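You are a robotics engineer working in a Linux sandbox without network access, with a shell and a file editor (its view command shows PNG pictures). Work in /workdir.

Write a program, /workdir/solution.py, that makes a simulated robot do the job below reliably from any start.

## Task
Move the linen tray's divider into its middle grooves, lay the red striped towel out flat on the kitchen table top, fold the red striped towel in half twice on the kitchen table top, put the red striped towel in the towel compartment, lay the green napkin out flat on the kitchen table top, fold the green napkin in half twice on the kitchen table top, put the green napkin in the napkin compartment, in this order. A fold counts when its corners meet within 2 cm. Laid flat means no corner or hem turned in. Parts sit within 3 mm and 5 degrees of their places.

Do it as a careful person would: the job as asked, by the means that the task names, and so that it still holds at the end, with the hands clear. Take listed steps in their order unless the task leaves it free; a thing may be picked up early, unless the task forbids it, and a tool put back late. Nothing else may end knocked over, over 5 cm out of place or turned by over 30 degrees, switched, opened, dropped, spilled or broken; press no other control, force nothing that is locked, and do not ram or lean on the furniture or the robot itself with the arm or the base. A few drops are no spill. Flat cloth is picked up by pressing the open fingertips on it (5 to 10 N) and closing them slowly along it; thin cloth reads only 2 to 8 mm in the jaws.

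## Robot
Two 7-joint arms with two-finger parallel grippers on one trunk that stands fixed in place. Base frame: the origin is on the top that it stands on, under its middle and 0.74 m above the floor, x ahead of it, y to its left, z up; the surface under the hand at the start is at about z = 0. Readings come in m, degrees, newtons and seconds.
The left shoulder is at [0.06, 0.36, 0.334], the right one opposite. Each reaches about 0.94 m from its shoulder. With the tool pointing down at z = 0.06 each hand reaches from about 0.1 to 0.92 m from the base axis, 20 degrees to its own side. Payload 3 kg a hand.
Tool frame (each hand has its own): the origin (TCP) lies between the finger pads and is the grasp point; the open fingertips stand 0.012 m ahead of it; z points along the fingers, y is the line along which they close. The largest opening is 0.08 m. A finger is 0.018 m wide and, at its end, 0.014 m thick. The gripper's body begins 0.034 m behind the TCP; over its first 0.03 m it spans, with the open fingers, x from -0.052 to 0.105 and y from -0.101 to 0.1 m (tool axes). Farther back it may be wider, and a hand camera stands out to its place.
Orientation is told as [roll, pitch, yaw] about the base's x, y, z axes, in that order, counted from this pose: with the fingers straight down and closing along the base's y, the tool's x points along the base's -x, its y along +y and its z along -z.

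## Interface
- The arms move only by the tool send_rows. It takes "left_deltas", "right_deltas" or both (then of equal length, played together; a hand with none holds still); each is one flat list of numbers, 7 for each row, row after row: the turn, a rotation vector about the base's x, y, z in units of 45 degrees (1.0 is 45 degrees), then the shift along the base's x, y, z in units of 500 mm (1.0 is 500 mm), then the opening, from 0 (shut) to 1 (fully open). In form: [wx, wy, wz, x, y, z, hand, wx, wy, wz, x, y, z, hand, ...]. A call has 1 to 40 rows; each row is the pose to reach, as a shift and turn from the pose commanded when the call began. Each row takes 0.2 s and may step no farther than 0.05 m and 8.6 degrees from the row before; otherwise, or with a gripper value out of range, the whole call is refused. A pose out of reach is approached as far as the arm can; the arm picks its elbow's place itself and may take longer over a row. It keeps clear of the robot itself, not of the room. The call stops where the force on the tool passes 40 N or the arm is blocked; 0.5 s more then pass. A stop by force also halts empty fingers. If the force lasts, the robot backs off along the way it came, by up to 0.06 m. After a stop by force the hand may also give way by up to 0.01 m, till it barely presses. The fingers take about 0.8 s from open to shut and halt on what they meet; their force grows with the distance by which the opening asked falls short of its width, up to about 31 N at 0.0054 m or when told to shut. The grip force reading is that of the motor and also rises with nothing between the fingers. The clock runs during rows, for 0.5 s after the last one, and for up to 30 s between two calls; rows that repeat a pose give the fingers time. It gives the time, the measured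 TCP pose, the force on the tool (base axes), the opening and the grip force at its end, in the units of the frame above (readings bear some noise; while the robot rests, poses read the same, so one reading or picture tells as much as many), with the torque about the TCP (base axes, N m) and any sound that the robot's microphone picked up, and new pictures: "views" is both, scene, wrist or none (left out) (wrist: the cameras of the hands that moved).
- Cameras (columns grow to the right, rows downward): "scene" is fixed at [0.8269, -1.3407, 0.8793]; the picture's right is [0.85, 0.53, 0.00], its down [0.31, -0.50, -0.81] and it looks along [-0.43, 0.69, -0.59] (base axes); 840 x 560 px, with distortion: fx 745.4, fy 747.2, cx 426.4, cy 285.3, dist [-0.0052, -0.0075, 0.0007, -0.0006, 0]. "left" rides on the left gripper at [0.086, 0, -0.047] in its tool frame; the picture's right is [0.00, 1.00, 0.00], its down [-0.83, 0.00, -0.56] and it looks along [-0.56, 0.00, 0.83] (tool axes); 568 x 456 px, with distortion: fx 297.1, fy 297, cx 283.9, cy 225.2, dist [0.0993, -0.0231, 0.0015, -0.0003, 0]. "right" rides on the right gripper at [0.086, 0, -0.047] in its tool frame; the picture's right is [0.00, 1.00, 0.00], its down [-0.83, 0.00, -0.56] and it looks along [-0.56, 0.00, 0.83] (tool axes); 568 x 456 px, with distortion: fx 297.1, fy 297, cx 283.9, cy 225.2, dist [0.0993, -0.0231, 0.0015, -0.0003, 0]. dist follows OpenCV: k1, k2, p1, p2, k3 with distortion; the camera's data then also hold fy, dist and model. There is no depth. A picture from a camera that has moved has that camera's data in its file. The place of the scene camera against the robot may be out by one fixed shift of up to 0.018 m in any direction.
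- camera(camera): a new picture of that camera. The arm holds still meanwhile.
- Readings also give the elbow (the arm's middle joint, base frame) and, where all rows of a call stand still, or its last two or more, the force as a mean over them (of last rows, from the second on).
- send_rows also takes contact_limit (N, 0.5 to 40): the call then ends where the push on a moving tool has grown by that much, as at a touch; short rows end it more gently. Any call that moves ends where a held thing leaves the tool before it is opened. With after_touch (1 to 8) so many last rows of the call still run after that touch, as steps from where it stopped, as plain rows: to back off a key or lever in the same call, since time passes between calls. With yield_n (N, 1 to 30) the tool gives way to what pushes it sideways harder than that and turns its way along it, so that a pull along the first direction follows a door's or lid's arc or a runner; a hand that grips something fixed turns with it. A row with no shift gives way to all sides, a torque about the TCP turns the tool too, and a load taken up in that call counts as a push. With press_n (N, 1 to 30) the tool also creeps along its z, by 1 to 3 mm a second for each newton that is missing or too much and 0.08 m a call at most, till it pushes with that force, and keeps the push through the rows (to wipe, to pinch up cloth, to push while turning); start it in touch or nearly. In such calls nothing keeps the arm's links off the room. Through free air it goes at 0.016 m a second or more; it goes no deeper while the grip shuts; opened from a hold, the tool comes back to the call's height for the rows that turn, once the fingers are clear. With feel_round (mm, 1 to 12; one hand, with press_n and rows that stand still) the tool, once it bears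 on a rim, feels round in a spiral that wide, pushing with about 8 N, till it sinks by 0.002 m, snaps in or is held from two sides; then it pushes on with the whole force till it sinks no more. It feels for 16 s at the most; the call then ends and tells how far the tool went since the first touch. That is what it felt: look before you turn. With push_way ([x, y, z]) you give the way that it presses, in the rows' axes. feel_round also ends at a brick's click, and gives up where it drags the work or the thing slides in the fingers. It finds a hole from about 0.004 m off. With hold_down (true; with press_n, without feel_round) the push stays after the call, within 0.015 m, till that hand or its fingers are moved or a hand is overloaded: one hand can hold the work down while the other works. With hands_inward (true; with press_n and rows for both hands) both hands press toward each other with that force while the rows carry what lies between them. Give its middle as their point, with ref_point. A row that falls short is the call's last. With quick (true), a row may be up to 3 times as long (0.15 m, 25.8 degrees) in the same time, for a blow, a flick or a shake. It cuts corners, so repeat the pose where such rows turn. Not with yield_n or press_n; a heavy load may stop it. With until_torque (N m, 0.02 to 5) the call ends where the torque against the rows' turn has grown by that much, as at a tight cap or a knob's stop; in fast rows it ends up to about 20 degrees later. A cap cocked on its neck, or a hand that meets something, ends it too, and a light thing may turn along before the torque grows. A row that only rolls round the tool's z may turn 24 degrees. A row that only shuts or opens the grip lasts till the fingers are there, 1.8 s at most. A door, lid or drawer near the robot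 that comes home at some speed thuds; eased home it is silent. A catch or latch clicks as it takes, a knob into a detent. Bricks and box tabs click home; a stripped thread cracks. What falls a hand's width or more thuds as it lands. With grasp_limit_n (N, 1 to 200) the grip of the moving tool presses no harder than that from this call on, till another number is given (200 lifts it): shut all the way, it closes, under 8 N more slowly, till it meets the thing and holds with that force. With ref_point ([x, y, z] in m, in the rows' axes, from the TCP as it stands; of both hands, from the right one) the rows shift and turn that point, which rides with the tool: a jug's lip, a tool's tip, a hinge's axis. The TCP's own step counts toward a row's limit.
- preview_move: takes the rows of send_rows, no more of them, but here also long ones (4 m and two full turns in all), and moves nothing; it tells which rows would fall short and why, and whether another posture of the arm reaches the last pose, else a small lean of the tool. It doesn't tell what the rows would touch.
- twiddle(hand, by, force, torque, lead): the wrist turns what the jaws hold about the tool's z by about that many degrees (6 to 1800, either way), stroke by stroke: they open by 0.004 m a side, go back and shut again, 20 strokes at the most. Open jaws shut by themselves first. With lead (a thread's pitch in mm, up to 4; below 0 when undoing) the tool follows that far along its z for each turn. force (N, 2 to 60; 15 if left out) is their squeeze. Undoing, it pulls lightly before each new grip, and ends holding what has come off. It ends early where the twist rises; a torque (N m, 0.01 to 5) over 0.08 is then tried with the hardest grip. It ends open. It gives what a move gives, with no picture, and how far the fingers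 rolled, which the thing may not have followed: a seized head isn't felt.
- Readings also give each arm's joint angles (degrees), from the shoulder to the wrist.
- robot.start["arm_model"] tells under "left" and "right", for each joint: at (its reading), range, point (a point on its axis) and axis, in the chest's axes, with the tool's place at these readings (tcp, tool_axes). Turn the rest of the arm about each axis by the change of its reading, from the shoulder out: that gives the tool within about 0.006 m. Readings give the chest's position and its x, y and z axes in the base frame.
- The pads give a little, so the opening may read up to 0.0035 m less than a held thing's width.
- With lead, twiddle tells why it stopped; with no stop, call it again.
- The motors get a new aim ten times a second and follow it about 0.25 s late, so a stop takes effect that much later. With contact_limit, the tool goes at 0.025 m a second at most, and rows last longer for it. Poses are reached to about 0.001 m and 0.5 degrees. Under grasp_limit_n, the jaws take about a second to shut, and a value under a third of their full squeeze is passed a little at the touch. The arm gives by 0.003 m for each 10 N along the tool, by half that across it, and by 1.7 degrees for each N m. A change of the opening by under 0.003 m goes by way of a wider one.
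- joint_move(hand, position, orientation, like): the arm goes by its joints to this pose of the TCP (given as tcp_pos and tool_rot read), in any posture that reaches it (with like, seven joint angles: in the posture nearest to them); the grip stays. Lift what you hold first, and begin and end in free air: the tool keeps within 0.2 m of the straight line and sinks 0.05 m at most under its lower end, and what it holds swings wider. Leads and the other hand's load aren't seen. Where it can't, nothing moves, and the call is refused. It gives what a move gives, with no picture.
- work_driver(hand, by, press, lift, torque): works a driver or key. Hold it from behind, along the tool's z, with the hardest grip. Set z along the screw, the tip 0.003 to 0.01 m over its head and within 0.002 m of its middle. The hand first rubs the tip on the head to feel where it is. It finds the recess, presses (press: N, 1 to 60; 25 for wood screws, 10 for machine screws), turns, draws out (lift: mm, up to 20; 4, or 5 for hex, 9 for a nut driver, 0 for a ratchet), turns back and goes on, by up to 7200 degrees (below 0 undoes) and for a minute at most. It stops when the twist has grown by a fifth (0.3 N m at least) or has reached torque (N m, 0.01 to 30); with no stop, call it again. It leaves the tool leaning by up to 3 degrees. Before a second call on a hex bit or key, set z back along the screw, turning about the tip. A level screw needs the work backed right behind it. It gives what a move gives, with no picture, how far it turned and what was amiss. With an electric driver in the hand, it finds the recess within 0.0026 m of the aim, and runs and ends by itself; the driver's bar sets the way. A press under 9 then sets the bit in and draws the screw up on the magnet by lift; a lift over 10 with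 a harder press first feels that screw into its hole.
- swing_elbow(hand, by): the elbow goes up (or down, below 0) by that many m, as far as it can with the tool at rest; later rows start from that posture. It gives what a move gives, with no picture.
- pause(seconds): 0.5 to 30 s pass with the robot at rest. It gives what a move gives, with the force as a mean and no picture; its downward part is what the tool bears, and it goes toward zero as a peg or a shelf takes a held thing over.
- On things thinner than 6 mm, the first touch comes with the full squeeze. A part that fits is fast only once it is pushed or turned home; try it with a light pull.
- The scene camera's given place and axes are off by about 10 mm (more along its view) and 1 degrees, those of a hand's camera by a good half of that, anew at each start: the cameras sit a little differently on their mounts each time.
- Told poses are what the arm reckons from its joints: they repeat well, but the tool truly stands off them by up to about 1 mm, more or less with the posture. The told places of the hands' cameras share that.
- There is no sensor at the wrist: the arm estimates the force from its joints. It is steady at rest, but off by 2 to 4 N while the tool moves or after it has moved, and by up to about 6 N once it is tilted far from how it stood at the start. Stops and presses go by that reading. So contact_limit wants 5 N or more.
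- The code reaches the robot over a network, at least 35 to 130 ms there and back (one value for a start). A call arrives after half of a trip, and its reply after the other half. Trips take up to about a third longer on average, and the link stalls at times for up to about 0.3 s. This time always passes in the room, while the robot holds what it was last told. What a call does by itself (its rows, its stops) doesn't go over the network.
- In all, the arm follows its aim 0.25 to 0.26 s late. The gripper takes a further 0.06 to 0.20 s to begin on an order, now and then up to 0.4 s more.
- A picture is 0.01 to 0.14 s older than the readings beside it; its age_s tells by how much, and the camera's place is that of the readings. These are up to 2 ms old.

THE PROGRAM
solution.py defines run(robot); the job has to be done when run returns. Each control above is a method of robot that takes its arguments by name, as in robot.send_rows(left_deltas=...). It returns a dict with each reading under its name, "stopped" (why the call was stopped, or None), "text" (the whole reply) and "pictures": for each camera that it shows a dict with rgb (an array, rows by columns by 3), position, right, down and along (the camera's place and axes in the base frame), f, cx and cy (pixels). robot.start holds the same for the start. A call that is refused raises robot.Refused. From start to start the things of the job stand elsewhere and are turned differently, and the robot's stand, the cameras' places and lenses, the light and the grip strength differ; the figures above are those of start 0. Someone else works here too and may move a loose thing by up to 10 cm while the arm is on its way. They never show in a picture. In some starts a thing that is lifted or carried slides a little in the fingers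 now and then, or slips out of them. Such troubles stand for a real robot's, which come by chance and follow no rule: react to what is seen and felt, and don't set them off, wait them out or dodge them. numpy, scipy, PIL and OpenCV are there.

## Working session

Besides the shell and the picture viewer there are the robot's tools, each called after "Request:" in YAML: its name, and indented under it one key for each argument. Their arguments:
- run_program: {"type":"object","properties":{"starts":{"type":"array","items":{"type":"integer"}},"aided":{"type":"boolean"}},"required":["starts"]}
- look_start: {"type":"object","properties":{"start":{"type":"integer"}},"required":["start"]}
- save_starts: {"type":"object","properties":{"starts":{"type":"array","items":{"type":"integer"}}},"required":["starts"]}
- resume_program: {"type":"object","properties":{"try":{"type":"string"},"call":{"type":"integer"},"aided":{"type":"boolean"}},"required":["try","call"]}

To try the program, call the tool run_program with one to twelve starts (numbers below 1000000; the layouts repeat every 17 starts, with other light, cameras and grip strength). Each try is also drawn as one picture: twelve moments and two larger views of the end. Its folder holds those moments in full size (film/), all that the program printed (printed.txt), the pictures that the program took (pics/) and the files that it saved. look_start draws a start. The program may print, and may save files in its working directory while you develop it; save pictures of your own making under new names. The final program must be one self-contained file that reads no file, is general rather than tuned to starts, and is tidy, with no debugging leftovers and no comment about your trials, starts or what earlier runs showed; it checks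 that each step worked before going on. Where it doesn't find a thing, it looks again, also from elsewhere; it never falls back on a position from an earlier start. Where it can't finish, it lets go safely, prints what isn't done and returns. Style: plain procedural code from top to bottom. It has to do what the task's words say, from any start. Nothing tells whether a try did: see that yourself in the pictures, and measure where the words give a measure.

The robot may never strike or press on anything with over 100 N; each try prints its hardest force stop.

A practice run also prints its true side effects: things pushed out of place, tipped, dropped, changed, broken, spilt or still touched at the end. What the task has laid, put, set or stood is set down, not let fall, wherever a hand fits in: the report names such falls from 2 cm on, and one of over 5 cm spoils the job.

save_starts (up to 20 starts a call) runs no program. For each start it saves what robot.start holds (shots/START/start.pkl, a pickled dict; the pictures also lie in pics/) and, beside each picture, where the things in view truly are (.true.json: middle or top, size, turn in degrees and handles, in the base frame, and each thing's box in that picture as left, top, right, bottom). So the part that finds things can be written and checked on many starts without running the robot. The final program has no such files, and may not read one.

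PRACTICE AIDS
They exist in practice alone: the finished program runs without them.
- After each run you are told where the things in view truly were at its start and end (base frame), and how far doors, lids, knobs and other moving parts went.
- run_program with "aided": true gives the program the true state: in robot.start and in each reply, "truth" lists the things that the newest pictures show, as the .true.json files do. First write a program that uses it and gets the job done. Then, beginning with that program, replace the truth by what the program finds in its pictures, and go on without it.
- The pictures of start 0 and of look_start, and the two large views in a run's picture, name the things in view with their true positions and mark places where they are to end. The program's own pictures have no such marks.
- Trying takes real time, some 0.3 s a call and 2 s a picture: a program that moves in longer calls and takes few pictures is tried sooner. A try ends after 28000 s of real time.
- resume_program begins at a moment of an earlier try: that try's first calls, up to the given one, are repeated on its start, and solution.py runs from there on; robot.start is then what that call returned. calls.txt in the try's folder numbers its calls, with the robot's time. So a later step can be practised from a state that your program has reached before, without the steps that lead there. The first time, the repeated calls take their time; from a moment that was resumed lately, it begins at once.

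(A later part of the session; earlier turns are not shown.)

```bash
cd /workdir && cat src/c_room.py src/d_hands.py
```

```text
# ---------------------------------------------------------------- seeing the table and the tray

TRAY_LENGTH, TRAY_WIDTH, TRAY_WALL, TRAY_RIM, TRAY_FLOOR = 0.424, 0.276, 0.011, 0.055, 0.006
DIVIDER_TOP = 0.084


def table_edge(pic, box, axis):
    """Where an edge of the table crosses a box: its x (axis 0) or its y (axis 1)."""
    rgb, seen = redraw(pic, grid(box, 0))
    hue, saturation, _ = colours(rgb)
    pale = np.ma.median(np.ma.array(hue / 10 - saturation / 0.2, mask=~seen), axis=1 - axis)
    wood = np.ma.array(wooden(pic, rgb), mask=~seen).mean(axis=1 - axis)
    inner, outer = (np.s_[:-6], np.s_[6:]) if box[2 * axis] > 0 else (np.s_[6:], np.s_[:-6])
    step = (np.ma.minimum(pale[outer] - pale[inner], 3) * wood[inner] * (1 - wood[outer])).filled(0)
    if step.max() < 0.1:
        raise Trouble('an edge of the table was not found')
    return box[2 * axis] + (np.argmax(step) + 3) * MM


def in_tray(tray, along, sideways, z):
    """Points given in the tray's own axes."""
    along, sideways, z = np.broadcast_arrays(along, sideways, z)
    xy = tray['middle'] + along[..., None] * tray['along'] + sideways[..., None] * across(tray['along'])
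    return np.concatenate([xy, z[..., None]], -1)


def over_tray(p, margin=0.0):
    d = np.asarray(p)[..., :2] - S['tray']['middle']
    along = S['tray']['along']
    return (np.abs(d @ along) < TRAY_LENGTH / 2 + margin) & (np.abs(d @ across(along)) < TRAY_WIDTH / 2 + margin)


def lightness(pic, points):
    rgb, seen = redraw(pic, points)
    return np.log(rgb[..., 1] + 6), seen


def rim_fit(pic, middle, angle, reach, cell):
    """The best place near middle for the tray's rim, a light band on all four sides, at one angle, and how well it fits."""
    tray = {'middle': middle, 'along': toward(angle)}
    m, n, r, w = [int(round(size / cell)) for size in (TRAY_LENGTH / 2, TRAY_WIDTH / 2, reach, TRAY_WALL)]
    i, j = np.ogrid[-m - r - 4:m + r + 5, -n - r - 4:n + r + 5]
    light, seen = lightness(pic, in_tray(tray, i * cell, j * cell, TRAY_RIM))
    di, dj = [np.clip(d * MM / cell, -0.03, 0.03) * morph(seen, cv2.MORPH_ERODE, 3) for d in np.gradient(blur(light, 1))]
    di, dj = cv2.blur(di.astype(np.float32), (2 * n + 1, 1)), cv2.blur(dj.astype(np.float32), (1, 2 * m + 1))
    i, j = np.ogrid[m + 4:m + 2 * r + 5, n + 4:n + 2 * r + 5]
    sides = [di[i - m, j] - di[i - m + w, j], di[i + m - w, j] - di[i + m, j],
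             dj[i, j - n] - dj[i, j - n + w], dj[i, j + n - w] - dj[i, j + n]]
    fit = blur(np.prod(np.maximum(sides, 0.001), axis=0) ** 0.25, 0.7) / 0.06
    a, b = np.unravel_index(np.argmax(fit), fit.shape)
    return float(fit[a, b]), angle, in_tray(tray, (a - r) * cell, (b - r) * cell, 0.0)[:2]


def see_tray(pic):
    """The tray's middle and its long direction, or None."""
    fit, angle, middle = max((rim_fit(pic, pic['position'][:2], a, 0.16, 2 * MM) for a in range(-44, 45, 2)), key=lambda f: f[0])
    fits, angles, middles = map(np.array, zip(*[rim_fit(pic, middle, angle + a, 0.006, MM) for a in np.arange(-3, 3.1, 0.2)]))
    fit, weights = fits.max(), np.maximum(fits - 0.85 * fits.max(), 0)
    angle, middle = np.average(angles, weights=weights), middles[np.argmax(fits)]
    log('tray', fit, angle, middle)
    square = abs(angle) < 0.6  # as nearly as a picture can tell
    return {'middle': middle, 'along': toward(0 if square else angle)} if fit > 0.35 else None


def trough(values, offsets, width):
    """The offset of the trough that runs through a grid of values (a row for each offset), and its depth."""
    profile = np.median(values, axis=1)
    cells = int(width / (offsets[1] - offsets[0]))
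    smooth = np.convolve(profile, np.ones(cells) / cells, 'same')
    contrast = np.minimum(np.roll(smooth, cells), np.roll(smooth, -cells)) - smooth
    k = 2 * cells + np.argmax(contrast[2 * cells:-2 * cells])
    near = np.s_[k - cells:k + cells + 1]
    weight = np.clip((smooth[k] + contrast[k] - profile[near]) / max(contrast[k], 1e-3) - 0.3, 1e-6, 0.4)
    return float(weight @ offsets[near] / weight.sum()), float(contrast[k])


def see_grooves(pic, tray):
    """The tray with its middle refined on the pair of middle grooves; None if they do not show."""
    offsets = np.arange(-0.03, 0.03, 0.00025)
    ends = []
    for side in (-1, 1):
        wall = side * (TRAY_WIDTH / 2 - 0.009)
        light, _ = lightness(pic, in_tray(tray, offsets[:, None], wall, np.linspace(0.025, 0.05, 12)))
        offset, contrast = trough(light, offsets, 0.007)
        log('groove', offset, contrast)
        if contrast < 0.12:
            return None
        ends.append(in_tray(tray, offset, wall, 0.0)[:2])
    return {**tray, 'middle': (ends[0] + ends[1]) / 2}


def see_divider(pic, tray):
    """Roughly how far along the tray the divider stands: where it is much redder than the tray."""
    offsets = np.arange(-TRAY_LENGTH / 2, TRAY_LENGTH / 2, MM)
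    rgb, _ = redraw(pic, in_tray(tray, offsets[:, None], np.linspace(-0.1, 0.1, 40), DIVIDER_TOP - 0.004))
    hue = np.median(colours(rgb)[0], axis=1)
    brown = np.flatnonzero(hue < 0.6 * hue.min() + 0.4 * np.median(hue))
    log('divider', offsets[brown[[0, -1]]], np.median(hue) - hue.min())
    if np.median(hue) - hue.min() < 5:
        return None
    eye = (pic['position'][:2] - tray['middle']) @ tray['along']
    ends = offsets[brown[[0, -1]]] + [0.003, -0.003]
    return float(ends[np.argmax(np.abs(ends - eye))])


def see_divider_edge(pic, tray, rough):
    """From straight above: how far along the tray the divider's top edge is, or None."""
    offsets = np.arange(rough - 0.025, rough + 0.025, 0.00025)
    rgb, _ = redraw(pic, in_tray(tray, offsets[:, None], np.linspace(-0.04, 0.04, 40), DIVIDER_TOP))
    offset, contrast = trough(colours(rgb)[0], offsets, 0.006)
    log('divider edge', offset, contrast)
    return offset if contrast > 3 else None


def word_match(ink, word):
    """How much a patch of ink, with its line running along the rows, looks like a word."""
    page = cv2.putText(np.zeros((90, 400), np.uint8), word, (10, 70), cv2.FONT_HERSHEY_SIMPLEX, 2, 255, 7)
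    x, y, w, h = cv2.boundingRect(page)
    page = blur(cv2.resize(page[y:y + h, x:x + w], ink.shape[::-1], interpolation=cv2.INTER_AREA), 1.5)
    return max(np.corrcoef(blur(ink, 1.5).ravel(), view.ravel())[0, 1] for view in (page, page[::-1, ::-1]))


def read_labels(pic, tray):
    """For each cloth, the half of the tray that bears its label: 1 for the far one, -1 for the near one."""
    votes = 0
    for half in (-1, 1):
        along, sideways = np.meshgrid(half * 0.055 + np.arange(-0.04, 0.04, MM), np.arange(-0.11, 0.11, MM), indexing='ij')
        light = blur(lightness(pic, in_tray(tray, along, sideways, TRAY_FLOOR))[0], 0.7)
        ink = cv2.morphologyEx(light, cv2.MORPH_BLACKHAT, np.ones((9, 9), np.uint8))
        x, y, w, h = cv2.boundingRect(morph(ink > 0.4 * np.percentile(ink, 98), cv2.MORPH_OPEN, 1).astype(np.uint8))
        ink = np.minimum(ink[y:y + h, x:x + w], 0.6 * np.percentile(ink, 98))
        votes += half * (word_match(ink, 'TOWELS') - word_match(ink, 'NAPKINS'))
        log('label', half, w, h, word_match(ink, 'TOWELS'), word_match(ink, 'NAPKINS'))
    return {'towel': 1 if votes > 0 else -1, 'napkin': -1 if votes > 0 else 1}


# ---------------------------------------------------------------- looking about

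PARKED = {'left': way((0.46, 0.64, 0.30), -60, WIDE), 'right': way((0.48, -0.48, 0.30), 0, WIDE)}
BESIDE_BENCH = way((0.45, -0.15, 0.28), 90, WIDE)  # where the right hand waits between steps


def away_from_shoulders(hand, least):
    """The place nearest to the hand's where it can rise without meeting its own arm or the other."""
    p = tcp(hand)[:2]
    for shoulder, distance in ((SHOULDER[OTHER[hand]], 0.34), (SHOULDER[hand], least)):
        p = shoulder + max(distance, gap(p, shoulder)) * unit(p - shoulder)
    return p


def rise(hands, z):
    if any(tcp(hand)[2] < z - 0.01 for hand in hands):
        move(**{hand: [way(at(away_from_shoulders(hand, 0.36), max(z, tcp(hand)[2])))] for hand in hands})


def station(**places):
    """Send the named hands to their waypoints and park the other, keeping over whatever is on the table."""
    ways = {hand: [places.get(hand, PARKED[hand])] for hand in HANDS}
    ways = {hand: w for hand, w in ways.items() if gap(w[0][0], tcp(hand)) > 0.003 or abs(w[0][1] - S['aim'][hand][0]) > 1}
    if ways:
        rise(ways, 0.16)
        move(**ways)
    for hand in ways:
        raise_elbow(hand, 35)


def view_of(hand, spot, height=0.40):
    r, direction = radius(hand, spot), bearing(hand, spot)
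    out = np.clip(r + 0.06, 0.38, 0.58)
    return viewpoint(at(SHOULDER[hand] + out * toward(direction), height), direction, max(0, heading([height, r + 0.06 - out])))


def box_round(p, half):
    return p[0] - half, p[0] + half, p[1] - half, p[1] + half


def bench():
    """The middle of the free table top that both hands reach."""
    return np.array([S['table']['front'] - 0.17, S['table']['left'] - 0.22])


def look_at(cloth, spot, tag):
    if gap(spot, bench()) < 0.13:
        hand, spot = 'left', bench()
        station(left=viewpoint(at(bench() + [0.085, -0.015], 0.46), 0, 0), right=BESIDE_BENCH)
    else:
        hand = 'left' if spot[1] > -0.25 else 'right'
        station(**{hand: view_of(hand, spot, 0.44 if hand == 'left' else 0.38)})
    return see_cloth(picture(hand, tag), cloth, box_round(spot, 0.33))


def find(cloth, tag='find'):
    """The cloth's outline as seen from above, wherever it lies on the table."""
    places = [(0.36, -0.68), bench(), (0.1, -0.7), (0.36, -0.35), S['tray']['middle'], (0.22, 0.1)]
    for spot in S['last seen'][cloth] + places:
        for _ in range(3):
            shape = look_at(cloth, spot, tag)
            if shape is None or shape['area'] < 0.004:
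                break
            if not shape['cut'] or gap(shape['middle'], spot) < 0.03:
                S['last seen'][cloth] = [shape['middle']]
                return shape
            spot = shape['middle']
    raise Trouble(f'the {cloth} is nowhere to be seen')


def calibrate(shift):
    """Calibrate the hand cameras on the table's grain and measure the table, with the usual viewpoints shifted."""
    views = {'left': [((0.42, 0.33, 0.40), -45, 0), ((0.42, 0.20, 0.26), 45, 20), ((0.45, 0.42, 0.22), -135, 30)],
             'right': [((0.40, -0.50, 0.42), -30, 0), ((0.42, -0.52, 0.28), 60, 25), ((0.45, -0.35, 0.25), -90, 30)]}
    boxes = {'left': (0.15, 0.62, 0.03, 0.55), 'right': (0.12, 0.62, -0.85, -0.22)}
    pics, S['mount'] = {hand: [] for hand in HANDS}, {hand: np.zeros(6) for hand in HANDS}
    for k in range(3):
        station(**{hand: viewpoint(views[hand][k][0] + shift * [1, SIDE[hand], 1], *views[hand][k][1:]) for hand in HANDS})
        for hand in HANDS:
            pics[hand].append(picture(hand, 'cal'))
    for hand in HANDS:
        learn_wood(pics[hand][0], boxes[hand])
        S['mount'][hand] = mount_error(pics[hand], boxes[hand])
    over_bench = remount(pics['left'][0], S['mount']['left'])
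    station(left=tray_view((0.35, -0.1)), right=view_of('right', (0.33, -0.68 - shift[1])))
    S['table'] = {'front': table_edge(over_bench, (0.45, 0.8, 0.15, 0.4), 0),
                  'left': table_edge(over_bench, (0.25, 0.5, 0.4, 0.75), 1),
                  'right': table_edge(picture('right', 'edge'), (0.1, 0.55, -1.05, -0.7), 1)}
    log('table', S['table'], S['wood'])


def survey():
    """Get to know the cameras and the table, looking again from elsewhere if an edge does not show."""
    for shift in ((0, 0, 0), (0.04, 0.05, 0.03), (0.07, -0.04, 0.02)):
        try:
            return calibrate(np.array(shift))
        except MISHAPS as trouble:
            print('Looking again:', trouble)
    raise Trouble('the table could not be measured')


# ---------------------------------------------------------------- the divider

DIVIDER_GRIP = 0.06  # the height at which the fingers take the standing divider
GROOVE_SEARCH = [(0, 0, 0), (1, 0, 0), (-1, 0, 0), (0, 0, -0.5), (0, 0, 0.5), (0, -1.5, 0), (0, 1.5, 0), (-2, 0, 0), (2, 0, 0),
                 (0, 0, -1), (0, 0, 1), (0, -3, 0), (0, 3, 0), (0, -5, 0), (0, 5, 0), (0, 0, 0)]  # mm along, mm across, degrees


def tray_view(spot):
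    return viewpoint((spot[0], spot[1] + 0.03, 0.40), -90, 3)


def find_tray():
    """Measure the tray's place; returns the picture that shows it."""
    spots = [S['tray']['middle']] if 'tray' in S else []
    for spot in spots + [(0.35, -0.1), (0.35, 0.08), (0.3, -0.17)]:
        station(left=tray_view(spot))
        pic = picture('left', 'tray')
        tray = see_tray(pic)
        if tray:
            S['tray'] = tray
            return pic
    raise Trouble('the tray is nowhere to be seen')


def lower_divider(xy, lowest, step, limit):
    """Lower the held divider; returns whether it got down without meeting anything."""
    why = play(plan({'left': [way(at(xy, lowest), lean=(0, 0))]}, step, 0), contact_limit=limit)
    log('lowered', lowest, st('left'))
    if not holding('left'):
        raise Trouble('the divider slipped out')
    return not why or tcp('left')[2] < lowest + 0.002


def level_divider(seated):
    """Press the divider, tilted in the fingers, level on the table; returns the hand's height with the divider home."""
    spot, high = bench() - [0.05, 0.08], seated + TRAY_RIM + 0.035
    go('left', *[way(at(p, z), lean=(0, 0)) for p, z in ((tcp('left'), high), (spot, high), (spot, seated + 0.025))], step=0.03)
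    lower_divider(spot, seated - 0.025, 0.004, 16)
    seated = tcp('left')[2] + TRAY_FLOOR
    go('left', way(at(spot, seated + TRAY_RIM + 0.015), lean=(0, 0)), step=0.03)
    return seated


def seat_divider(tray, aim, yaw):
    """Lift the gripped divider over the rim and lower it into the grooves at aim, trying round about if it catches."""
    seated = tcp('left')[2]
    for along, sideways, turn in GROOVE_SEARCH:
        xy = aim + MM * (along * tray['along'] + sideways * across(tray['along']))
        on_rim = seated + TRAY_RIM - TRAY_FLOOR
        go('left', way(at(tcp('left'), max(tcp('left')[2], on_rim + 0.012)), lean=(0, 0)), step=0.02)
        go('left', way(at(xy, on_rim + 0.012), yaw + turn, lean=(0, 0)), way(at(xy, on_rim + 0.006), lean=(0, 0)), step=0.02)
        if lower_divider(xy, on_rim - 0.008, 0.002, 6) and lower_divider(xy, seated - 0.001, 0.03, 14):
            log('SEAT', along, sideways, turn, 'yes')
            return
        log('SEAT', along, sideways, turn, 'no')
        seated = level_divider(seated)
    raise Trouble('the divider would not go into its grooves')


def move_divider(tray, rough):
    yaw = heading(tray['along']) - 90
    go('left', way(in_tray(tray, rough, 0.0, 0.15), yaw, 0.04, (0, 0)))
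    exact = see_divider_edge(picture('left', 'div'), tray, rough)
    if exact is None or abs(exact - rough) > 0.006:
        raise Trouble('the divider is not where it was seen')
    go('left', way(in_tray(tray, exact, 0.0, DIVIDER_GRIP), lean=(0, 0)), step=0.03, ease=2)
    grip(['left'], 0)
    log('div grip', st('left'), S['now']['left_tool_rot'], yaw)
    if jaws('left') < 0.003:
        raise Trouble('the fingers missed the divider')
    seat_divider(tray, tcp('left')[:2] - exact * tray['along'], yaw)


def set_divider():
    """Move the divider into the middle grooves and see that it stands there."""
    for attempt in range(6):
        pic = find_tray()
        rough = see_divider(pic, S['tray'])
        if rough is None:
            continue
        if attempt and abs(rough) < 0.008:
            S['half'] = read_labels(pic, S['tray'])
            return
        tray = see_grooves(pic, S['tray']) or S['tray']
        try:
            move_divider(tray, see_divider(pic, tray) or rough)
        except Trouble as trouble:
            log('TROUBLE', trouble)
            if holding('left'):
                lower_divider(tcp('left'), DIVIDER_GRIP - 0.01, 0.03, 6)
                raise
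        finally:
            grip(['left'], 0.04)
    raise Trouble('the divider is not in its middle grooves')


# ---------------------------------------------------------------- taking hold of cloth

PINCH_Z = 0.014
PINCH = 0.05  # the opening from which a single layer is pinched up
LOOSE = 0.008  # the opening that runs along a ridge of cloth
REGRIP = 0.025


def can_press(hand, p, yaw, lean, least_bend=0):
    """Whether the hand has the reach and the room to press at a place, with its wrist bent enough to feel the push."""
    inward = np.degrees(np.asarray(lean) @ unit(leaning(bearing(hand, p), -1)))
    bend = inward + 110 * (radius(hand, p) + 0.21 * np.sin(np.radians(inward)) - 0.355)
    return (abs(yaw - bearing(hand, p) + 45 * SIDE[hand]) < 160 and bend > least_bend and reaches(hand, p, lean)
            and headroom(p, yaw, lean) > 0.004)


def level_lean(hand, p, yaw, tilt):
    """The lean nearest to a tilt that keeps both fingertips level and lets the hand press at a place; None if there is none."""
    leans = (leaning(yaw, degrees) for degrees in sorted(range(-39, 22, 3), key=lambda degrees: abs(degrees - tilt)))
    return next((lean for lean in leans if can_press(hand, p, yaw, lean)), None)


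def pinch_at(hand, edge, inward, yaw=None, tilt=0):
    """The waypoint for pinching a cloth at a point of its edge, closing across it; None if out of reach."""
    p = at(edge + inward * (PINCH / 2 - 0.003), PINCH_Z)
    if not over_table(at(edge, 0), 0.002) or over_tray(p, 0.045):
        return None
    easiest = easy_yaw(hand, p, heading(inward) + 90, 180)
    for yaw in [easiest, easy_yaw(hand, p, easiest + 180)] if yaw is None else [easy_yaw(hand, p, yaw)]:
        lean = level_lean(hand, p, yaw, tilt)
        if lean is not None:
            return way(p, yaw, PINCH, lean)
    return None


def leaned(hand, p, yaw, opening, lean):
    """A waypoint that has a given lean if the reach allows it."""
    return way(p, yaw, opening, lean if reaches(hand, p, lean) else None)


def above(spot, height):
    return way(spot[0] + height * UP, spot[1], spot[3], spot[2])


def still_there(hand, cloth, shape, p):
    """Whether the cloth under the hand still lies as it was seen."""
    pic = picture(hand, 'hover')
    points = grid(box_round(p, 0.07), 0.002)[::2, ::2]
    rgb, seen = redraw(pic, points)
    before, now = lookup(shape, shape['mask'], points[..., :2]), dyed(pic, cloth, *colours(rgb))
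    gone, come = morph(before, cv2.MORPH_ERODE, 5) & seen, ~morph(before, cv2.MORPH_DILATE, 10) & seen
    log('still there', now[gone].mean() if gone.any() else None, now[come].mean() if come.any() else None)
    return (not gone.any() or now[gone].mean() > 0.4) and (not come.any() or now[come].mean() < 0.3)


def approach(cloth, shape, spots):
    """Bring the open hands just over their spots, making sure on the way that the cloth has not been moved."""
    rise(spots, 0.1)
    ways = {}
    for hand, (p, yaw, lean, opening) in spots.items():
        under_shoulder = radius(OTHER[hand], p) < 0.3
        first = p + [0.05, 0, 0.09] if under_shoulder else at(p, max(0.12, tcp(hand)[2] - 0.15))
        ways[hand] = [leaned(hand, first, yaw, opening, lean), above(spots[hand], 0.086)]
    move(**ways)
    if not all(still_there(hand, cloth, shape, spot[0]) for hand, spot in spots.items()):
        raise Trouble(f'the {cloth} has been moved')
    move(step=0.03, **{hand: [above(spot, 0.022)] for hand, spot in spots.items()})


def squeeze_fully(hand):
    """Shut the jaws afresh if they do not hold with their full force."""
    for _ in range(2):
        if holding(hand) and squeeze(hand) < 15:
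            play({hand: [here(hand, jaws(hand) + 0.003), here(hand, 0), here(hand, 0)]})
            log('RESHUT', st(hand))


def touch_down(spots):
    """Lower the fingertips until they barely touch the cloth."""
    ways = {}
    for hand, spot in spots.items():
        upward = np.abs(tool_axes(*spot[1:3])[2])
        ways[hand] = [above(spot, 0.009 * upward[0] + (spot[3] / 2 + 0.007) * upward[1] + 0.0005)]
    play(plan(ways, 0.006, 2))


def press_shut(spots, force=8, rows=6, slide=0.0):
    """Press the open fingertips on the cloth and close them along it, shifting by slide meanwhile."""
    touch_down(spots)
    for _ in range(3):
        closing = {}
        for hand, spot in spots.items():
            p, yaw, lean, _ = here(hand)
            left = min(jaws(hand) / spot[3], 1)
            shares = left * np.array([0, 0, *np.linspace(0, 1, rows + 1), 1])
            closing[hand] = [(p + share * slide, yaw, lean, (left - share) * spot[3]) for share in shares]
        if not play(closing, press_n=force):
            break
    grip(spots, 0)
    for hand in spots:
        squeeze_fully(hand)
        log('PINCH', 'ok' if holding(hand) else 'MISS', st(hand))


def run_along(hand, end):
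    """Let the loosened jaws run along the ridge between them to a place, and shut them there."""
    for _ in range(4):  # the loosely held ridge may be taken for a thing that leaves the jaws, which ends the rows
        if not play(plan({hand: [way(end, lean=S['aim'][hand][1])]}, 0.008, 0)):
            break
    grip([hand], 0)
    squeeze_fully(hand)


def regrip():
    """Shift both pinches outward along their ridge: cloth may cling under a fingertip where it has pressed."""
    move(step=0.005, **{hand: [way(tcp(hand) + 0.009 * UP, lean=S['aim'][hand][1])] for hand in HANDS})
    for hand in HANDS:
        grip([hand], LOOSE)
        run_along(hand, tcp(hand) + REGRIP * unit(tcp(hand) - tcp(OTHER[hand])))
        log('REGRIP', 'slide', st(hand))


def pinch(cloth, shape, **spots):
    """Pinch the cloth up at a spot for each named hand. The hands stay down."""
    approach(cloth, shape, spots)
    press_shut(spots)
    return all(holding(hand) for hand in spots)


def lift_off(hands, height):
    """Raise the hands, keeping their lean where the reach allows it."""
    move(step=0.02, **{hand: [leaned(hand, tcp(hand) + height * UP, None, None, S['aim'][hand][1])] for hand in hands})


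def let_go(hands, opening=PINCH):
    play({hand: [here(hand, opening)] * 2 for hand in hands})
    lift_off(hands, 0.05)


def pull_taut(least, most):
    """Draw the left hand away from the right until the cloth between them is taut; returns a span just short of that."""
    direction = unit(tcp('left') - tcp('right'))
    go('left', way(tcp('right') + least * direction, lean=S['aim']['left'][1]), step=0.02)
    before = np.array(S['now']['right_contact_force'])
    log('taut from', least, st('left'), st('right'))
    for limit in (6, 7, 8):
        why = play(plan({'left': [way(tcp('right') + most * direction, lean=S['aim']['left'][1])]}, 0.02, 0), contact_limit=limit)
        pull = (np.array(S['now']['right_contact_force']) - before) @ direction
        log('TAUT', gap(tcp('left'), tcp('right')), pull, st('left'), st('right'))
        if not why or pull > 1.5:
            break
    if not (holding('left') and holding('right')):
        raise Trouble('the cloth slipped out')
    return gap(tcp('left'), tcp('right')) - 0.006
```

```bash
cd /workdir && cat src/f_fold.py src/z_dev.py
```

```text
# ---------------------------------------------------------------- folding and putting away

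JAMMED = 0.009  # from this reading on, cloth stands crosswise in the jaws
BITES = (0.022, 0.028, 0.034)  # how far from its crease a folded cloth is taken, try by try


def rectangular(shape, size, shortfall, slack, overhang):
    """Whether the outline is a rectangle of a size, square to the table, with no corner or edge astray by more than the slack."""
    fit = rectangle_of(shape)
    quad = fit['quad']
    sides = np.linalg.norm(quad - np.roll(quad, 1, 0), axis=1).reshape(2, 2) - size
    skew = abs(gap(quad[0], quad[2]) - gap(quad[1], quad[3]))
    return (not shape['cut'] and max(*fit['missing'], fit['stray'], sides.max() / 0.75, -sides.min(), 0.7 * skew) < slack
            and sides.mean(0).min() > -shortfall and over_table(quad, -overhang).all())


def folds_shown(shape, cloth):
    """0 for a cloth that lies flat, 1 or 2 for one that is neatly folded so often, else None."""
    fit = rectangle_of(shape); log('RECT', fit['quad'], fit['missing'], fit['stray'], fit['length'], fit['depth'], shape['area'], truth(cloth))
    forms = ((1, 1), 0.009, 0.011, 0.004), ((0.5, 1), 0.012, 0.0125, 0.02), ((0.5, 0.5), 0.015, 0.013, 0.03)
    return next((folds for folds, (share, *limits) in enumerate(forms) if rectangular(shape, np.multiply(SIZE[cloth], share), *limits)), None)


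def spots_abreast(right, left, opening):
    """The pinches at two places, closing across the line between them; None if they are out of reach."""
    ways = abreast((right + left) / 2, wrap(heading(left - right)), gap(right, left), PINCH_Z)
    ways = {hand: (*w[:3], opening) for hand, w in ways.items()}
    return ways if all(can_press(hand, *w[:3], -6) and over_table(w[0], 0.003) for hand, w in ways.items()) else None


def crease_spots(shape, cloth, folds):
    """The pinches at both ends of the next crease: the first one runs along x, the second along y."""
    quad = np.roll(rectangle_of(shape)['quad'], 1 - folds, 0)
    right, left = (quad[0] + quad[1]) / 2, (quad[2] + quad[3]) / 2
    along, insets = unit(left - right), (0.018, 0.008) if folds else (0.015 + REGRIP,) * 2
    shift = -(0.002, 0.0072 if cloth == 'towel' else 0.004)[folds] * across(along)  # the half that ends on top comes out longer
    return spots_abreast(right + shift + insets[0] * along, left + shift - insets[1] * along, PINCH)


def smooth_corners(cloth, shape):
    """Stroke the corners outward, press them flat and draw out any pleat: a fold would tuck a curled corner under."""
    quad = rectangle_of(shape)['quad']
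    for corners in (quad[[1, 2]], quad[[0, 3]]):
        strokes, pulls, slack = {}, {}, SIZE[cloth][0] - gap(*corners)
        for hand, corner in zip(('right', 'left'), corners):
            inward, yaw = at(np.sign(shape['middle'] - corner), 0), -90 * SIDE[hand]
            tip = shape['outline'][np.argmin(np.linalg.norm(shape['outline'] - corner, axis=1))]
            pleated = gap(tip, corner) > 0.0105
            p = at(tip, PINCH_Z) + 0.002 * inward if pleated else at(corner, PINCH_Z) + 0.008 * inward
            leans = [least_lean(hand, p, yaw) + leaning(bearing(hand, p), -degrees) for degrees in range(0, 25, 3)]
            lean = next((lean for lean in leans if can_press(hand, p, yaw, lean, 4)), leans[0])
            strokes[hand] = [way(p + back * inward + height * UP, yaw, 0.004, lean) for back, height in ((0.035, 0.05), (0.035, 0.009), (0, 0.005))]
            pulls[hand] = at(pleated * (corner - tip) + (slack > 0.007) * slack / 2 * unit(corner - corners.mean(0)), 0)
        move(**{hand: stroke[:1] for hand, stroke in strokes.items()})
        move(step=0.015, **{hand: stroke[1:] for hand, stroke in strokes.items()})
        shares = np.r_[np.zeros(6), np.linspace(0, 1, 5), 1] if np.any(list(pulls.values())) else np.zeros(7)
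        play({hand: [(tcp(hand) + share * pulls[hand], *here(hand)[1:]) for share in shares] for hand in HANDS}, press_n=6, push_way=[0, 0, -1])
        log('  pressed', pulls, st('left'), st('right'), truth(D['cloth'])[0])
        lift_off(HANDS, 0.045)


def corner_lies_flat(cloth, shape):
    """A look from straight above the near left corner, where a curled tip shows as missing: the first fold would tuck it under."""
    go('left', viewpoint(at(rectangle_of(shape)['quad'][3] + [0.02, -0.01], 0.44), 0, 18))
    missing = rectangle_of(see_cloth(picture('left', 'curl'), cloth, box_round(bench(), 0.33)))['missing']
    log('CURL', missing, truth(cloth)[0])
    S['curl allowed'] += 0.001
    return missing[2:].max() < S['curl allowed']


def several_layers(hand):
    """Whether the jaws read clearly more than they did on the single layer of the first fold."""
    return holding(hand) and jaws(hand) > S['one layer']


def run_out_ridge(end, yaw, z):
    """The right hand closes loosely on the ridge that the left one holds up, runs along it to its end and shuts."""
    lean, along = leaning(yaw, 18), unit(tcp('left')[:2] - end[:2])
    start = tcp('left')[:2] - 0.105 * along
    go('right', way(at(end, z + 0.025), lean=lean), way(at(start, z + 0.025), lean=lean), way(at(start, z + 0.004), lean=lean), step=0.025)
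    go('right', way(at(start, z), lean=lean))
    picture('right', 'ridge')
    go('right', way(at(start - 0.0075 * along, z), opening=LOOSE, lean=lean), way(at(start - 0.009 * along, z), lean=lean), step=0.001)
    log('ZIP', jaws('right'), truth(D['cloth'])[0])
    run_along('right', at(end, z))
    picture('right', 'two'); log('TWO', jaws('right'), jaws('left'), truth(D['cloth'])[0])


def take_both_layers(cloth, spots):
    """Take a folded cloth by its middle line. At the open edge a pinch would only get the upper layer.

    So the left hand pinches both layers up at the folded edge, and the right one follows that ridge.
    """
    p, yaw, _, opening = spots['left']
    spot = way(p, yaw, opening, leaning(yaw, 16))
    press_shut({'left': spot}, 10)
    if not (several_layers('left') if cloth == 'towel' else jaws('left') > S['one layer'] - 0.0002):
        let_go(['left'])
        spot = way(p - 0.005 * at(toward(yaw), 0), yaw, opening, spot[2])
        go('left', above(spot, 0.022), step=0.02)
        press_shut({'left': spot}, 12)
    z = tcp('left')[2] + 0.002
    for height in (0.013, 0.008, 0.008):
        go('left', way(tcp('left') + height * UP, lean=S['aim']['left'][1]), step=0.005)
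        if not holding('left'):
            break
        run_out_ridge(*spots['right'][:2], z)
        if several_layers('right') and jaws('right') < JAMMED:
            return
        grip(['right'], PINCH)
    raise Trouble('the fingers did not get both layers')


def check_hold(cloth):
    if not all(holding(hand) for hand in HANDS):
        raise Trouble(f'the {cloth} is not in both hands')


def bulge(hand, cloth):
    """How thick the hanging cloth is just under the fingertips, seen end-on. A thick place would become a pleat."""
    pic = picture(hand, 'hung')
    origin, turn = pic['tool']
    y, z = np.meshgrid(np.arange(-0.03, 0.03, MM / 2), np.arange(0.002, 0.022, MM / 2))
    rgb, _ = redraw(pic, origin + np.stack([np.full_like(y, 0.012), y, z], -1) @ turn.T)
    return np.percentile(morph(dyed(pic, cloth, *colours(rgb)), cv2.MORPH_OPEN, 1).sum(1), 80) * MM / 2


def leave_crease():
    """Open both hands a little and take them away, the left one first."""
    play({hand: [here(hand, 0.02)] * 2 for hand in HANDS})
    move(step=0.015, **{hand: [way(tcp(hand) + 0.035 * UP, lean=S['aim'][hand][1])] for hand in HANDS})
    part_hands()


def part_hands():
    go('left', way(tcp('left') + [0.01, 0.08, 0.1], lean=S['aim']['left'][1]))


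def fold(cloth, shape, folds):
    """Lift the cloth by both ends of its middle line, so that its halves fall together, and draw it down on the table again.

    The first fold is drawn leftward, grazing the table at first; the second in over the table's front edge.
    Returns whether the cloth hung cleanly.
    """
    spots = crease_spots(shape, cloth, folds)
    approach(cloth, shape, spots)
    if folds:
        take_both_layers(cloth, spots)
    else:
        press_shut(spots)
        check_hold(cloth)
        S['one layer'] = min(jaws('right'), jaws('left') + 0.0003) + (0.0008 if cloth == 'towel' else 0.0004)
        regrip()
    check_hold(cloth)
    middle, direction, span = held_line()
    half, front, rim = SIZE[cloth][folds] / 2, S['table']['front'], S['tray']['middle'][1] + TRAY_WIDTH / 2
    if folds:
        y, out = rim + 0.138 + span / 2, front + 0.038
        lifted = [((max(middle[0], front - 0.15), y - 0.01), half + 0.03), ((out, y - 0.015), half + 0.03)]
        laid = [((out, y - 0.015), half - 0.055), ((front - 0.05, y), 0.07), ((front - 0.09, y), 0.045), ((front - 0.155, y), 0.03)]
    else:
        x, end = front - SIZE[cloth][1] / 2 - 0.007, rim + 0.114 + half
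        lifted = [((x, middle[1] - 0.05), half - 0.02), ((x, middle[1] - 0.1), half + 0.03), ((x, rim + 0.033), half + 0.025)]
        laid = [((x, rim + 0.046), half + 0.004), ((x, rim + 0.112), half - 0.012), ((x, rim + 0.152), half - 0.035), ((x, end - 0.035), 0.04), ((x, end), 0.02)]
    S['last seen'][cloth] = [bench()]
    together(abreast(middle, direction, span, 0.05), *[abreast(p, 90 * folds, span, z) for p, z in lifted], step=0.025, ease=3)
    rest(0.5)
    check_hold(cloth)
    thickest = 0 if folds else max(bulge(hand, cloth) for hand in HANDS)
    log('FOLD hung', thickest, st('left'), st('right'), truth(cloth)[0])
    together(*[abreast(p, 90 * folds, span, z) for p, z in laid], step=0.02)
    picture('left', 'laid'); log('FOLD laid', st('left'), st('right'), truth(cloth)[0])
    leave_crease()
    S['bulge allowed'] += 0.001
    return thickest < S['bulge allowed']


def carry_spots(shape, bite):
    """The pinches at both ends of the second crease, with the near fingers beside the cloth and the far ones a bite in."""
    quad, opening = rectangle_of(shape)['quad'], bite + 0.008
    along = unit(quad[3] - quad[0])
    right, left = quad[[0, 3]] - (bite - opening / 2) * across(along)
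    return spots_abreast(right + 0.021 * along, left - 0.013 * along, opening)


def take_crease(cloth, shape):
    """Plough the crease up with the near fingers against the far ones, which hold all the layers in place."""
    tries = [spots for spots in (carry_spots(shape, bite) for bite in BITES) if spots]
    inward, hands = -across(unit(tries[0]['left'][0] - tries[0]['right'][0])), HANDS
    approach(cloth, shape, tries[0])
    for spots in tries:
        move(step=0.02, **{hand: [above(spots[hand], 0.022)] for hand in hands})
        press_shut({hand: spots[hand] for hand in hands}, 8, 5, at((spots['left'][3] / 2 - 0.001) * inward, 0))
        picture('right', 'plow'); log('PLOW', jaws('left'), jaws('right'), truth(cloth)[0])
        hands = [hand for hand, held in (('left', holding('left')), ('right', several_layers('right'))) if not held]
        if not hands:
            return inward
        grip(hands, 0.02)
        lift_off(hands, 0.025)
    raise Trouble('a pinch missed')


def put_away(cloth, shape):
    """Take the folded cloth by its crease and draw it into its compartment over that one's far side."""
    find_tray()
    station(left=view_of('left', bench(), 0.3))
    tray, far = S['tray'], S['half'][cloth] > 0
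    inward = take_crease(cloth, shape)
    middle, direction, span = held_line()
    length = SIZE[cloth][1] / 2
    side, top, end = (TRAY_LENGTH / 2, TRAY_RIM, (-0.165, 0.054)) if far else (0.0, DIVIDER_TOP, (-0.156, 0.046))
    sideways = 0.0 if far else TRAY_WIDTH / 2 - TRAY_WALL - 0.026 - span / 2

    def over(along, z, askew=0):
        p = in_tray(tray, side + along + span / 2 * np.sin(np.radians(askew)), sideways + 0.008 * (askew > 0), 0.0)
        return abreast(p[:2], heading(tray['along']) + 90 - askew, span, z)

    high, inside = over(0.02, length + 0.11), over(-0.06, length + top - 0.055)
    if far:
        draw = [inside, over(-0.125, top + 0.015)]
    else:  # drawn askew, the cloth comes off the tall divider corner by corner and does not flip over
        draw = [over(-0.063, length + 0.026, 18), over(-0.116, 0.103, 18), over(-0.15, 0.068, 18)]
    S['last seen'][cloth] = [tray['middle']]
    together(abreast(middle + 0.01 * inward, direction, span, 0.05), abreast(middle + 0.06 * inward, 90, span, length + 0.11), high, step=0.028, ease=3)
    rest(0.5)
    picture('left', 'carry'); log('CARRY', st('left'), st('right'), truth(cloth)[0])
    check_hold(cloth)
    together(over(0.02, length + top - 0.035), *draw, over(*end), step=0.018)
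    picture('left', 'put'); log('PUT', st('left'), st('right'), truth(cloth)[0])
    S['in tray'] = True
    play({hand: [here(hand, 0.018)] * 2 for hand in HANDS})
    together(over(end[0] + 0.006, end[1] + 0.03), inside, high, step=0.025)
    part_hands()


def stowed(cloth):
    """Whether the cloth lies neatly folded in its compartment."""
    pic = find_tray()
    middle = in_tray(S['tray'], S['half'][cloth] * 0.103, 0.0, 0.0)
    shape = see_cloth(pic, cloth, box_round(middle, 0.15), TRAY_FLOOR + 0.005)
    log('STOWED', truth(cloth), shape and rectangle_of(shape))
    if shape is None or dev_spoil():
        return False
    offsets = (shape['outline'] - middle[:2]) @ np.array([S['tray']['along'], across(S['tray']['along'])]).T
    return rectangular(shape, np.array(SIZE[cloth]) / 2, 0.025, 0.03, 0) and (np.abs(offsets) < (0.112, 0.14)).all()


def spread(cloth, shape):
    """The next step toward laying the cloth flat."""
    slides = slide_spots(shape, cloth) if not S['slid'] else None
    S['slid'] = bool(slides)
    if slides:
        return slide_back(cloth, shape, slides)
    hem = open_hem(shape, cloth) if S['passes'] < 8 and shape['area'] > (0.55 if S['passes'] else 0.36) * np.prod(SIZE[cloth]) else None
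    S['passes'] = S['passes'] + 1 if hem else 0
    if hem:
        lay_by_hem(cloth, shape, *hem)
    else:
        unfurl(cloth, shape)


def do_cloth(cloth):
    """Look at the cloth and do its next step, until it lies in its compartment. A spoilt step is done afresh."""
    S.update({'tried': [], 'laid outward': 0, 'change hem': False, 'passes': 0, 'slid': False, 'in tray': False,
              'curl allowed': 0.0115, 'bulge allowed': 0.0065})
    folded = strokes = snags = 0
    while S['now']['clock'] < S['give up'] and snags < 12:
        try:
            if S['in tray'] and stowed(cloth):
                return
            S['in tray'] = False
            shape = find(cloth)
            folds = folds_shown(shape, cloth) if snags < 3 else None
            log('STATE', folds, folded, S['passes'], truth(cloth)[1])
            if folds == folded == 2 and carry_spots(shape, BITES[0]):
                print(f'Putting the {cloth} away.')
                put_away(cloth, shape)
            elif snags < 3 and strokes < (1 if folds == 0 else 2) and rectangular(shape, SIZE[cloth], 0.014, 0.025, 0.006):
                print(f'Smoothing the {cloth}.')
                strokes += 1
                log('SMOOTH')
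                smooth_corners(cloth, shape)
            elif folds in (0, 1) and folds <= folded and crease_spots(shape, cloth, folds) and (folds or corner_lies_flat(cloth, shape)):
                print(f'Folding the {cloth}: fold {folds + 1}.')
                folded, S['passes'] = folds + 1, 0
                if not fold(cloth, shape, folds):
                    folded = 0
            else:
                print(f'Laying the {cloth} out.')
                folded = strokes = 0
                spread(cloth, shape)
            snags = 0
        except MISHAPS as trouble:
            print('That did not work:', trouble)
            log('TROUBLE', trouble, st('left'), st('right'), '' if isinstance(trouble, Trouble) else traceback.format_exc())
            snags += 1
            recover(cloth)
    raise Trouble(f'too many tries with the {cloth}')


def recover(cloth):
    """Leave both hands empty, with the cloth set down."""
    for _ in range(3):
        try:
            for hand in HANDS:
                raise_elbow(hand, 35)
            return set_down(cloth)
        except Trouble as trouble:
            print('Setting down again:', trouble)
            log('TROUBLE in set_down', trouble, st('left'), st('right'))
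    grip(HANDS, PINCH)


# ---------------------------------------------------------------- the job

PATIENCE = 4500  # seconds


def what_is_amiss():
    """A last look at the tray."""
    divider = see_divider(find_tray(), S['tray'])
    amiss = ['the divider'] if divider is None or abs(divider) > 0.008 else []
    return amiss + [f'the {cloth}' for cloth in SIZE if not stowed(cloth)]


def run(robot):
    S.update({'robot': robot, 'now': {k: v for k, v in robot.start.items() if k != 'pictures'}, 'aim': {}, 'wood': {},
              'last seen': {cloth: [] for cloth in SIZE}, 'give up': robot.start['clock'] + PATIENCE})
    for hand in HANDS:
        read_aim(hand, 0, WIDE)
    undone = ['the divider', 'the towel', 'the napkin']
    dev_start(robot)
    try:
        survey()
        set_divider()
        undone.remove('the divider')
        for cloth in dev_order(('towel', 'napkin')):
            do_cloth(cloth)
            undone.remove(f'the {cloth}')
        undone = what_is_amiss()
    except MISHAPS as trouble:
        print('Stopped:', trouble)
        log('STOPPED', traceback.format_exc())
    try:
        station()
    except MISHAPS as trouble:
        print('The hands could not be parked:', trouble)
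    print('Not done: ' + ', '.join(undone) + '.' if undone else 'The divider is set and both cloths are folded and put away.')
    log('END', undone)


import time, pickle, traceback
D = {'t0': time.time(), 'n': 0, 'calls': 0, 'truth': None, 'lane': 0}
def log(*a):
    def plain(x):
        if isinstance(x, (np.ndarray, float, np.floating)): return np.round(x, 4).tolist()
        if isinstance(x, (list, tuple)): return [plain(y) for y in x]
        if isinstance(x, dict): return {k: plain(y) for k, y in x.items()}
        return x
    t = ' '.join(str(plain(x)) for x in a)
    if D.get('quiet'): return
    with open('log.txt', 'a') as f: f.write(f"[{time.time()-D['t0']:.0f}s {S['now']['clock']:.1f} c{D['calls']}] {t}\n")
def st(h):
    L = S['now']
    return f"{h[0].upper()} {np.round(L[h+'_tcp_pos'],3).tolist()} {[int(x) for x in L[h+'_tool_rot']]} F{[int(x) for x in L[h+'_contact_force']]} w{L[h+'_gripper_width']} g{L[h+'_grasp_force']:.0f} q{[int(x) for x in L[h+'_joint angles']]}"
def dev_call(reply):
    D['calls'] += 1
    if S['now']['clock'] > D['until'] + 25 or time.time() - D['t0'] > 73 * 60: raise SystemError('dev clock cap')
    if reply.get('truth'): D['truth'] = reply['truth']
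def dev_save(pic, tag):
    D['n'] += 1
    png = cv2.imencode('.png', pic['rgb'][:, :, ::-1])[1]
    keep = {k: v for k, v in S.items() if k not in ('robot', 'now')}
    pickle.dump({'pic': {**pic, 'rgb': None}, 'png': png, 'truth': D['truth'], 'S': keep, 'calls': D['calls'],
                 'now': {k: v for k, v in S['now'].items() if k not in ('arm_model', 'truth')}}, open(f"s{D['n']:03d}_{pic['hand']}_{tag}.pkl", 'wb'))
def truth(cloth):
    for t in D['truth'] or []:
        if cloth in t['name'] and 'own_corners' in t: return np.array(t['own_corners']), t['lies_open']
    return np.zeros((4, 3)), None
LAYOUTS = {34: 0.3863, 35: 0.3412, 36: 0.379, 37: 0.3852, 38: 0.3956, 39: 0.3553, 40: 0.3318, 41: 0.4604, 44: 0.3877, 46: 0.3302, 48: 0.4174, 50: 0.3765}
D.update(cloth='towel', until=850, towel_first=(34, 36, 39, 44, 48), spoil=())
def layout(robot):
    return min(LAYOUTS, key=lambda k: abs(LAYOUTS[k] - robot.start['right_tcp_pos'][0]))
def dev_spoil():
    first = D['lane'] in D['spoil'] and not D.get('spoilt')
    D['spoilt'] = True
    return first
job = run
def run(robot):
    try: job(robot)
    except SystemError: pass
def dev_start(robot):
    D['lane'] = layout(robot); S['give up'] = D['until']
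    log('lane', D['lane'])
def dev_order(order):
    for cloth in order if D['lane'] in D['towel_first'] else order[::-1]:
        D['cloth'] = cloth; log('CLOTH', cloth)
        yield cloth
def dev_rect(x0, x1, y0, y1):
    q = np.array([(x0, y0), (x1, y0), (x1, y1), (x0, y1)])
    return {'outline': evenly(np.concatenate([a + np.linspace(0, 1, 200)[:, None] * (b - a) for a, b in zip(q, np.roll(q, -1, 0))]))}
```

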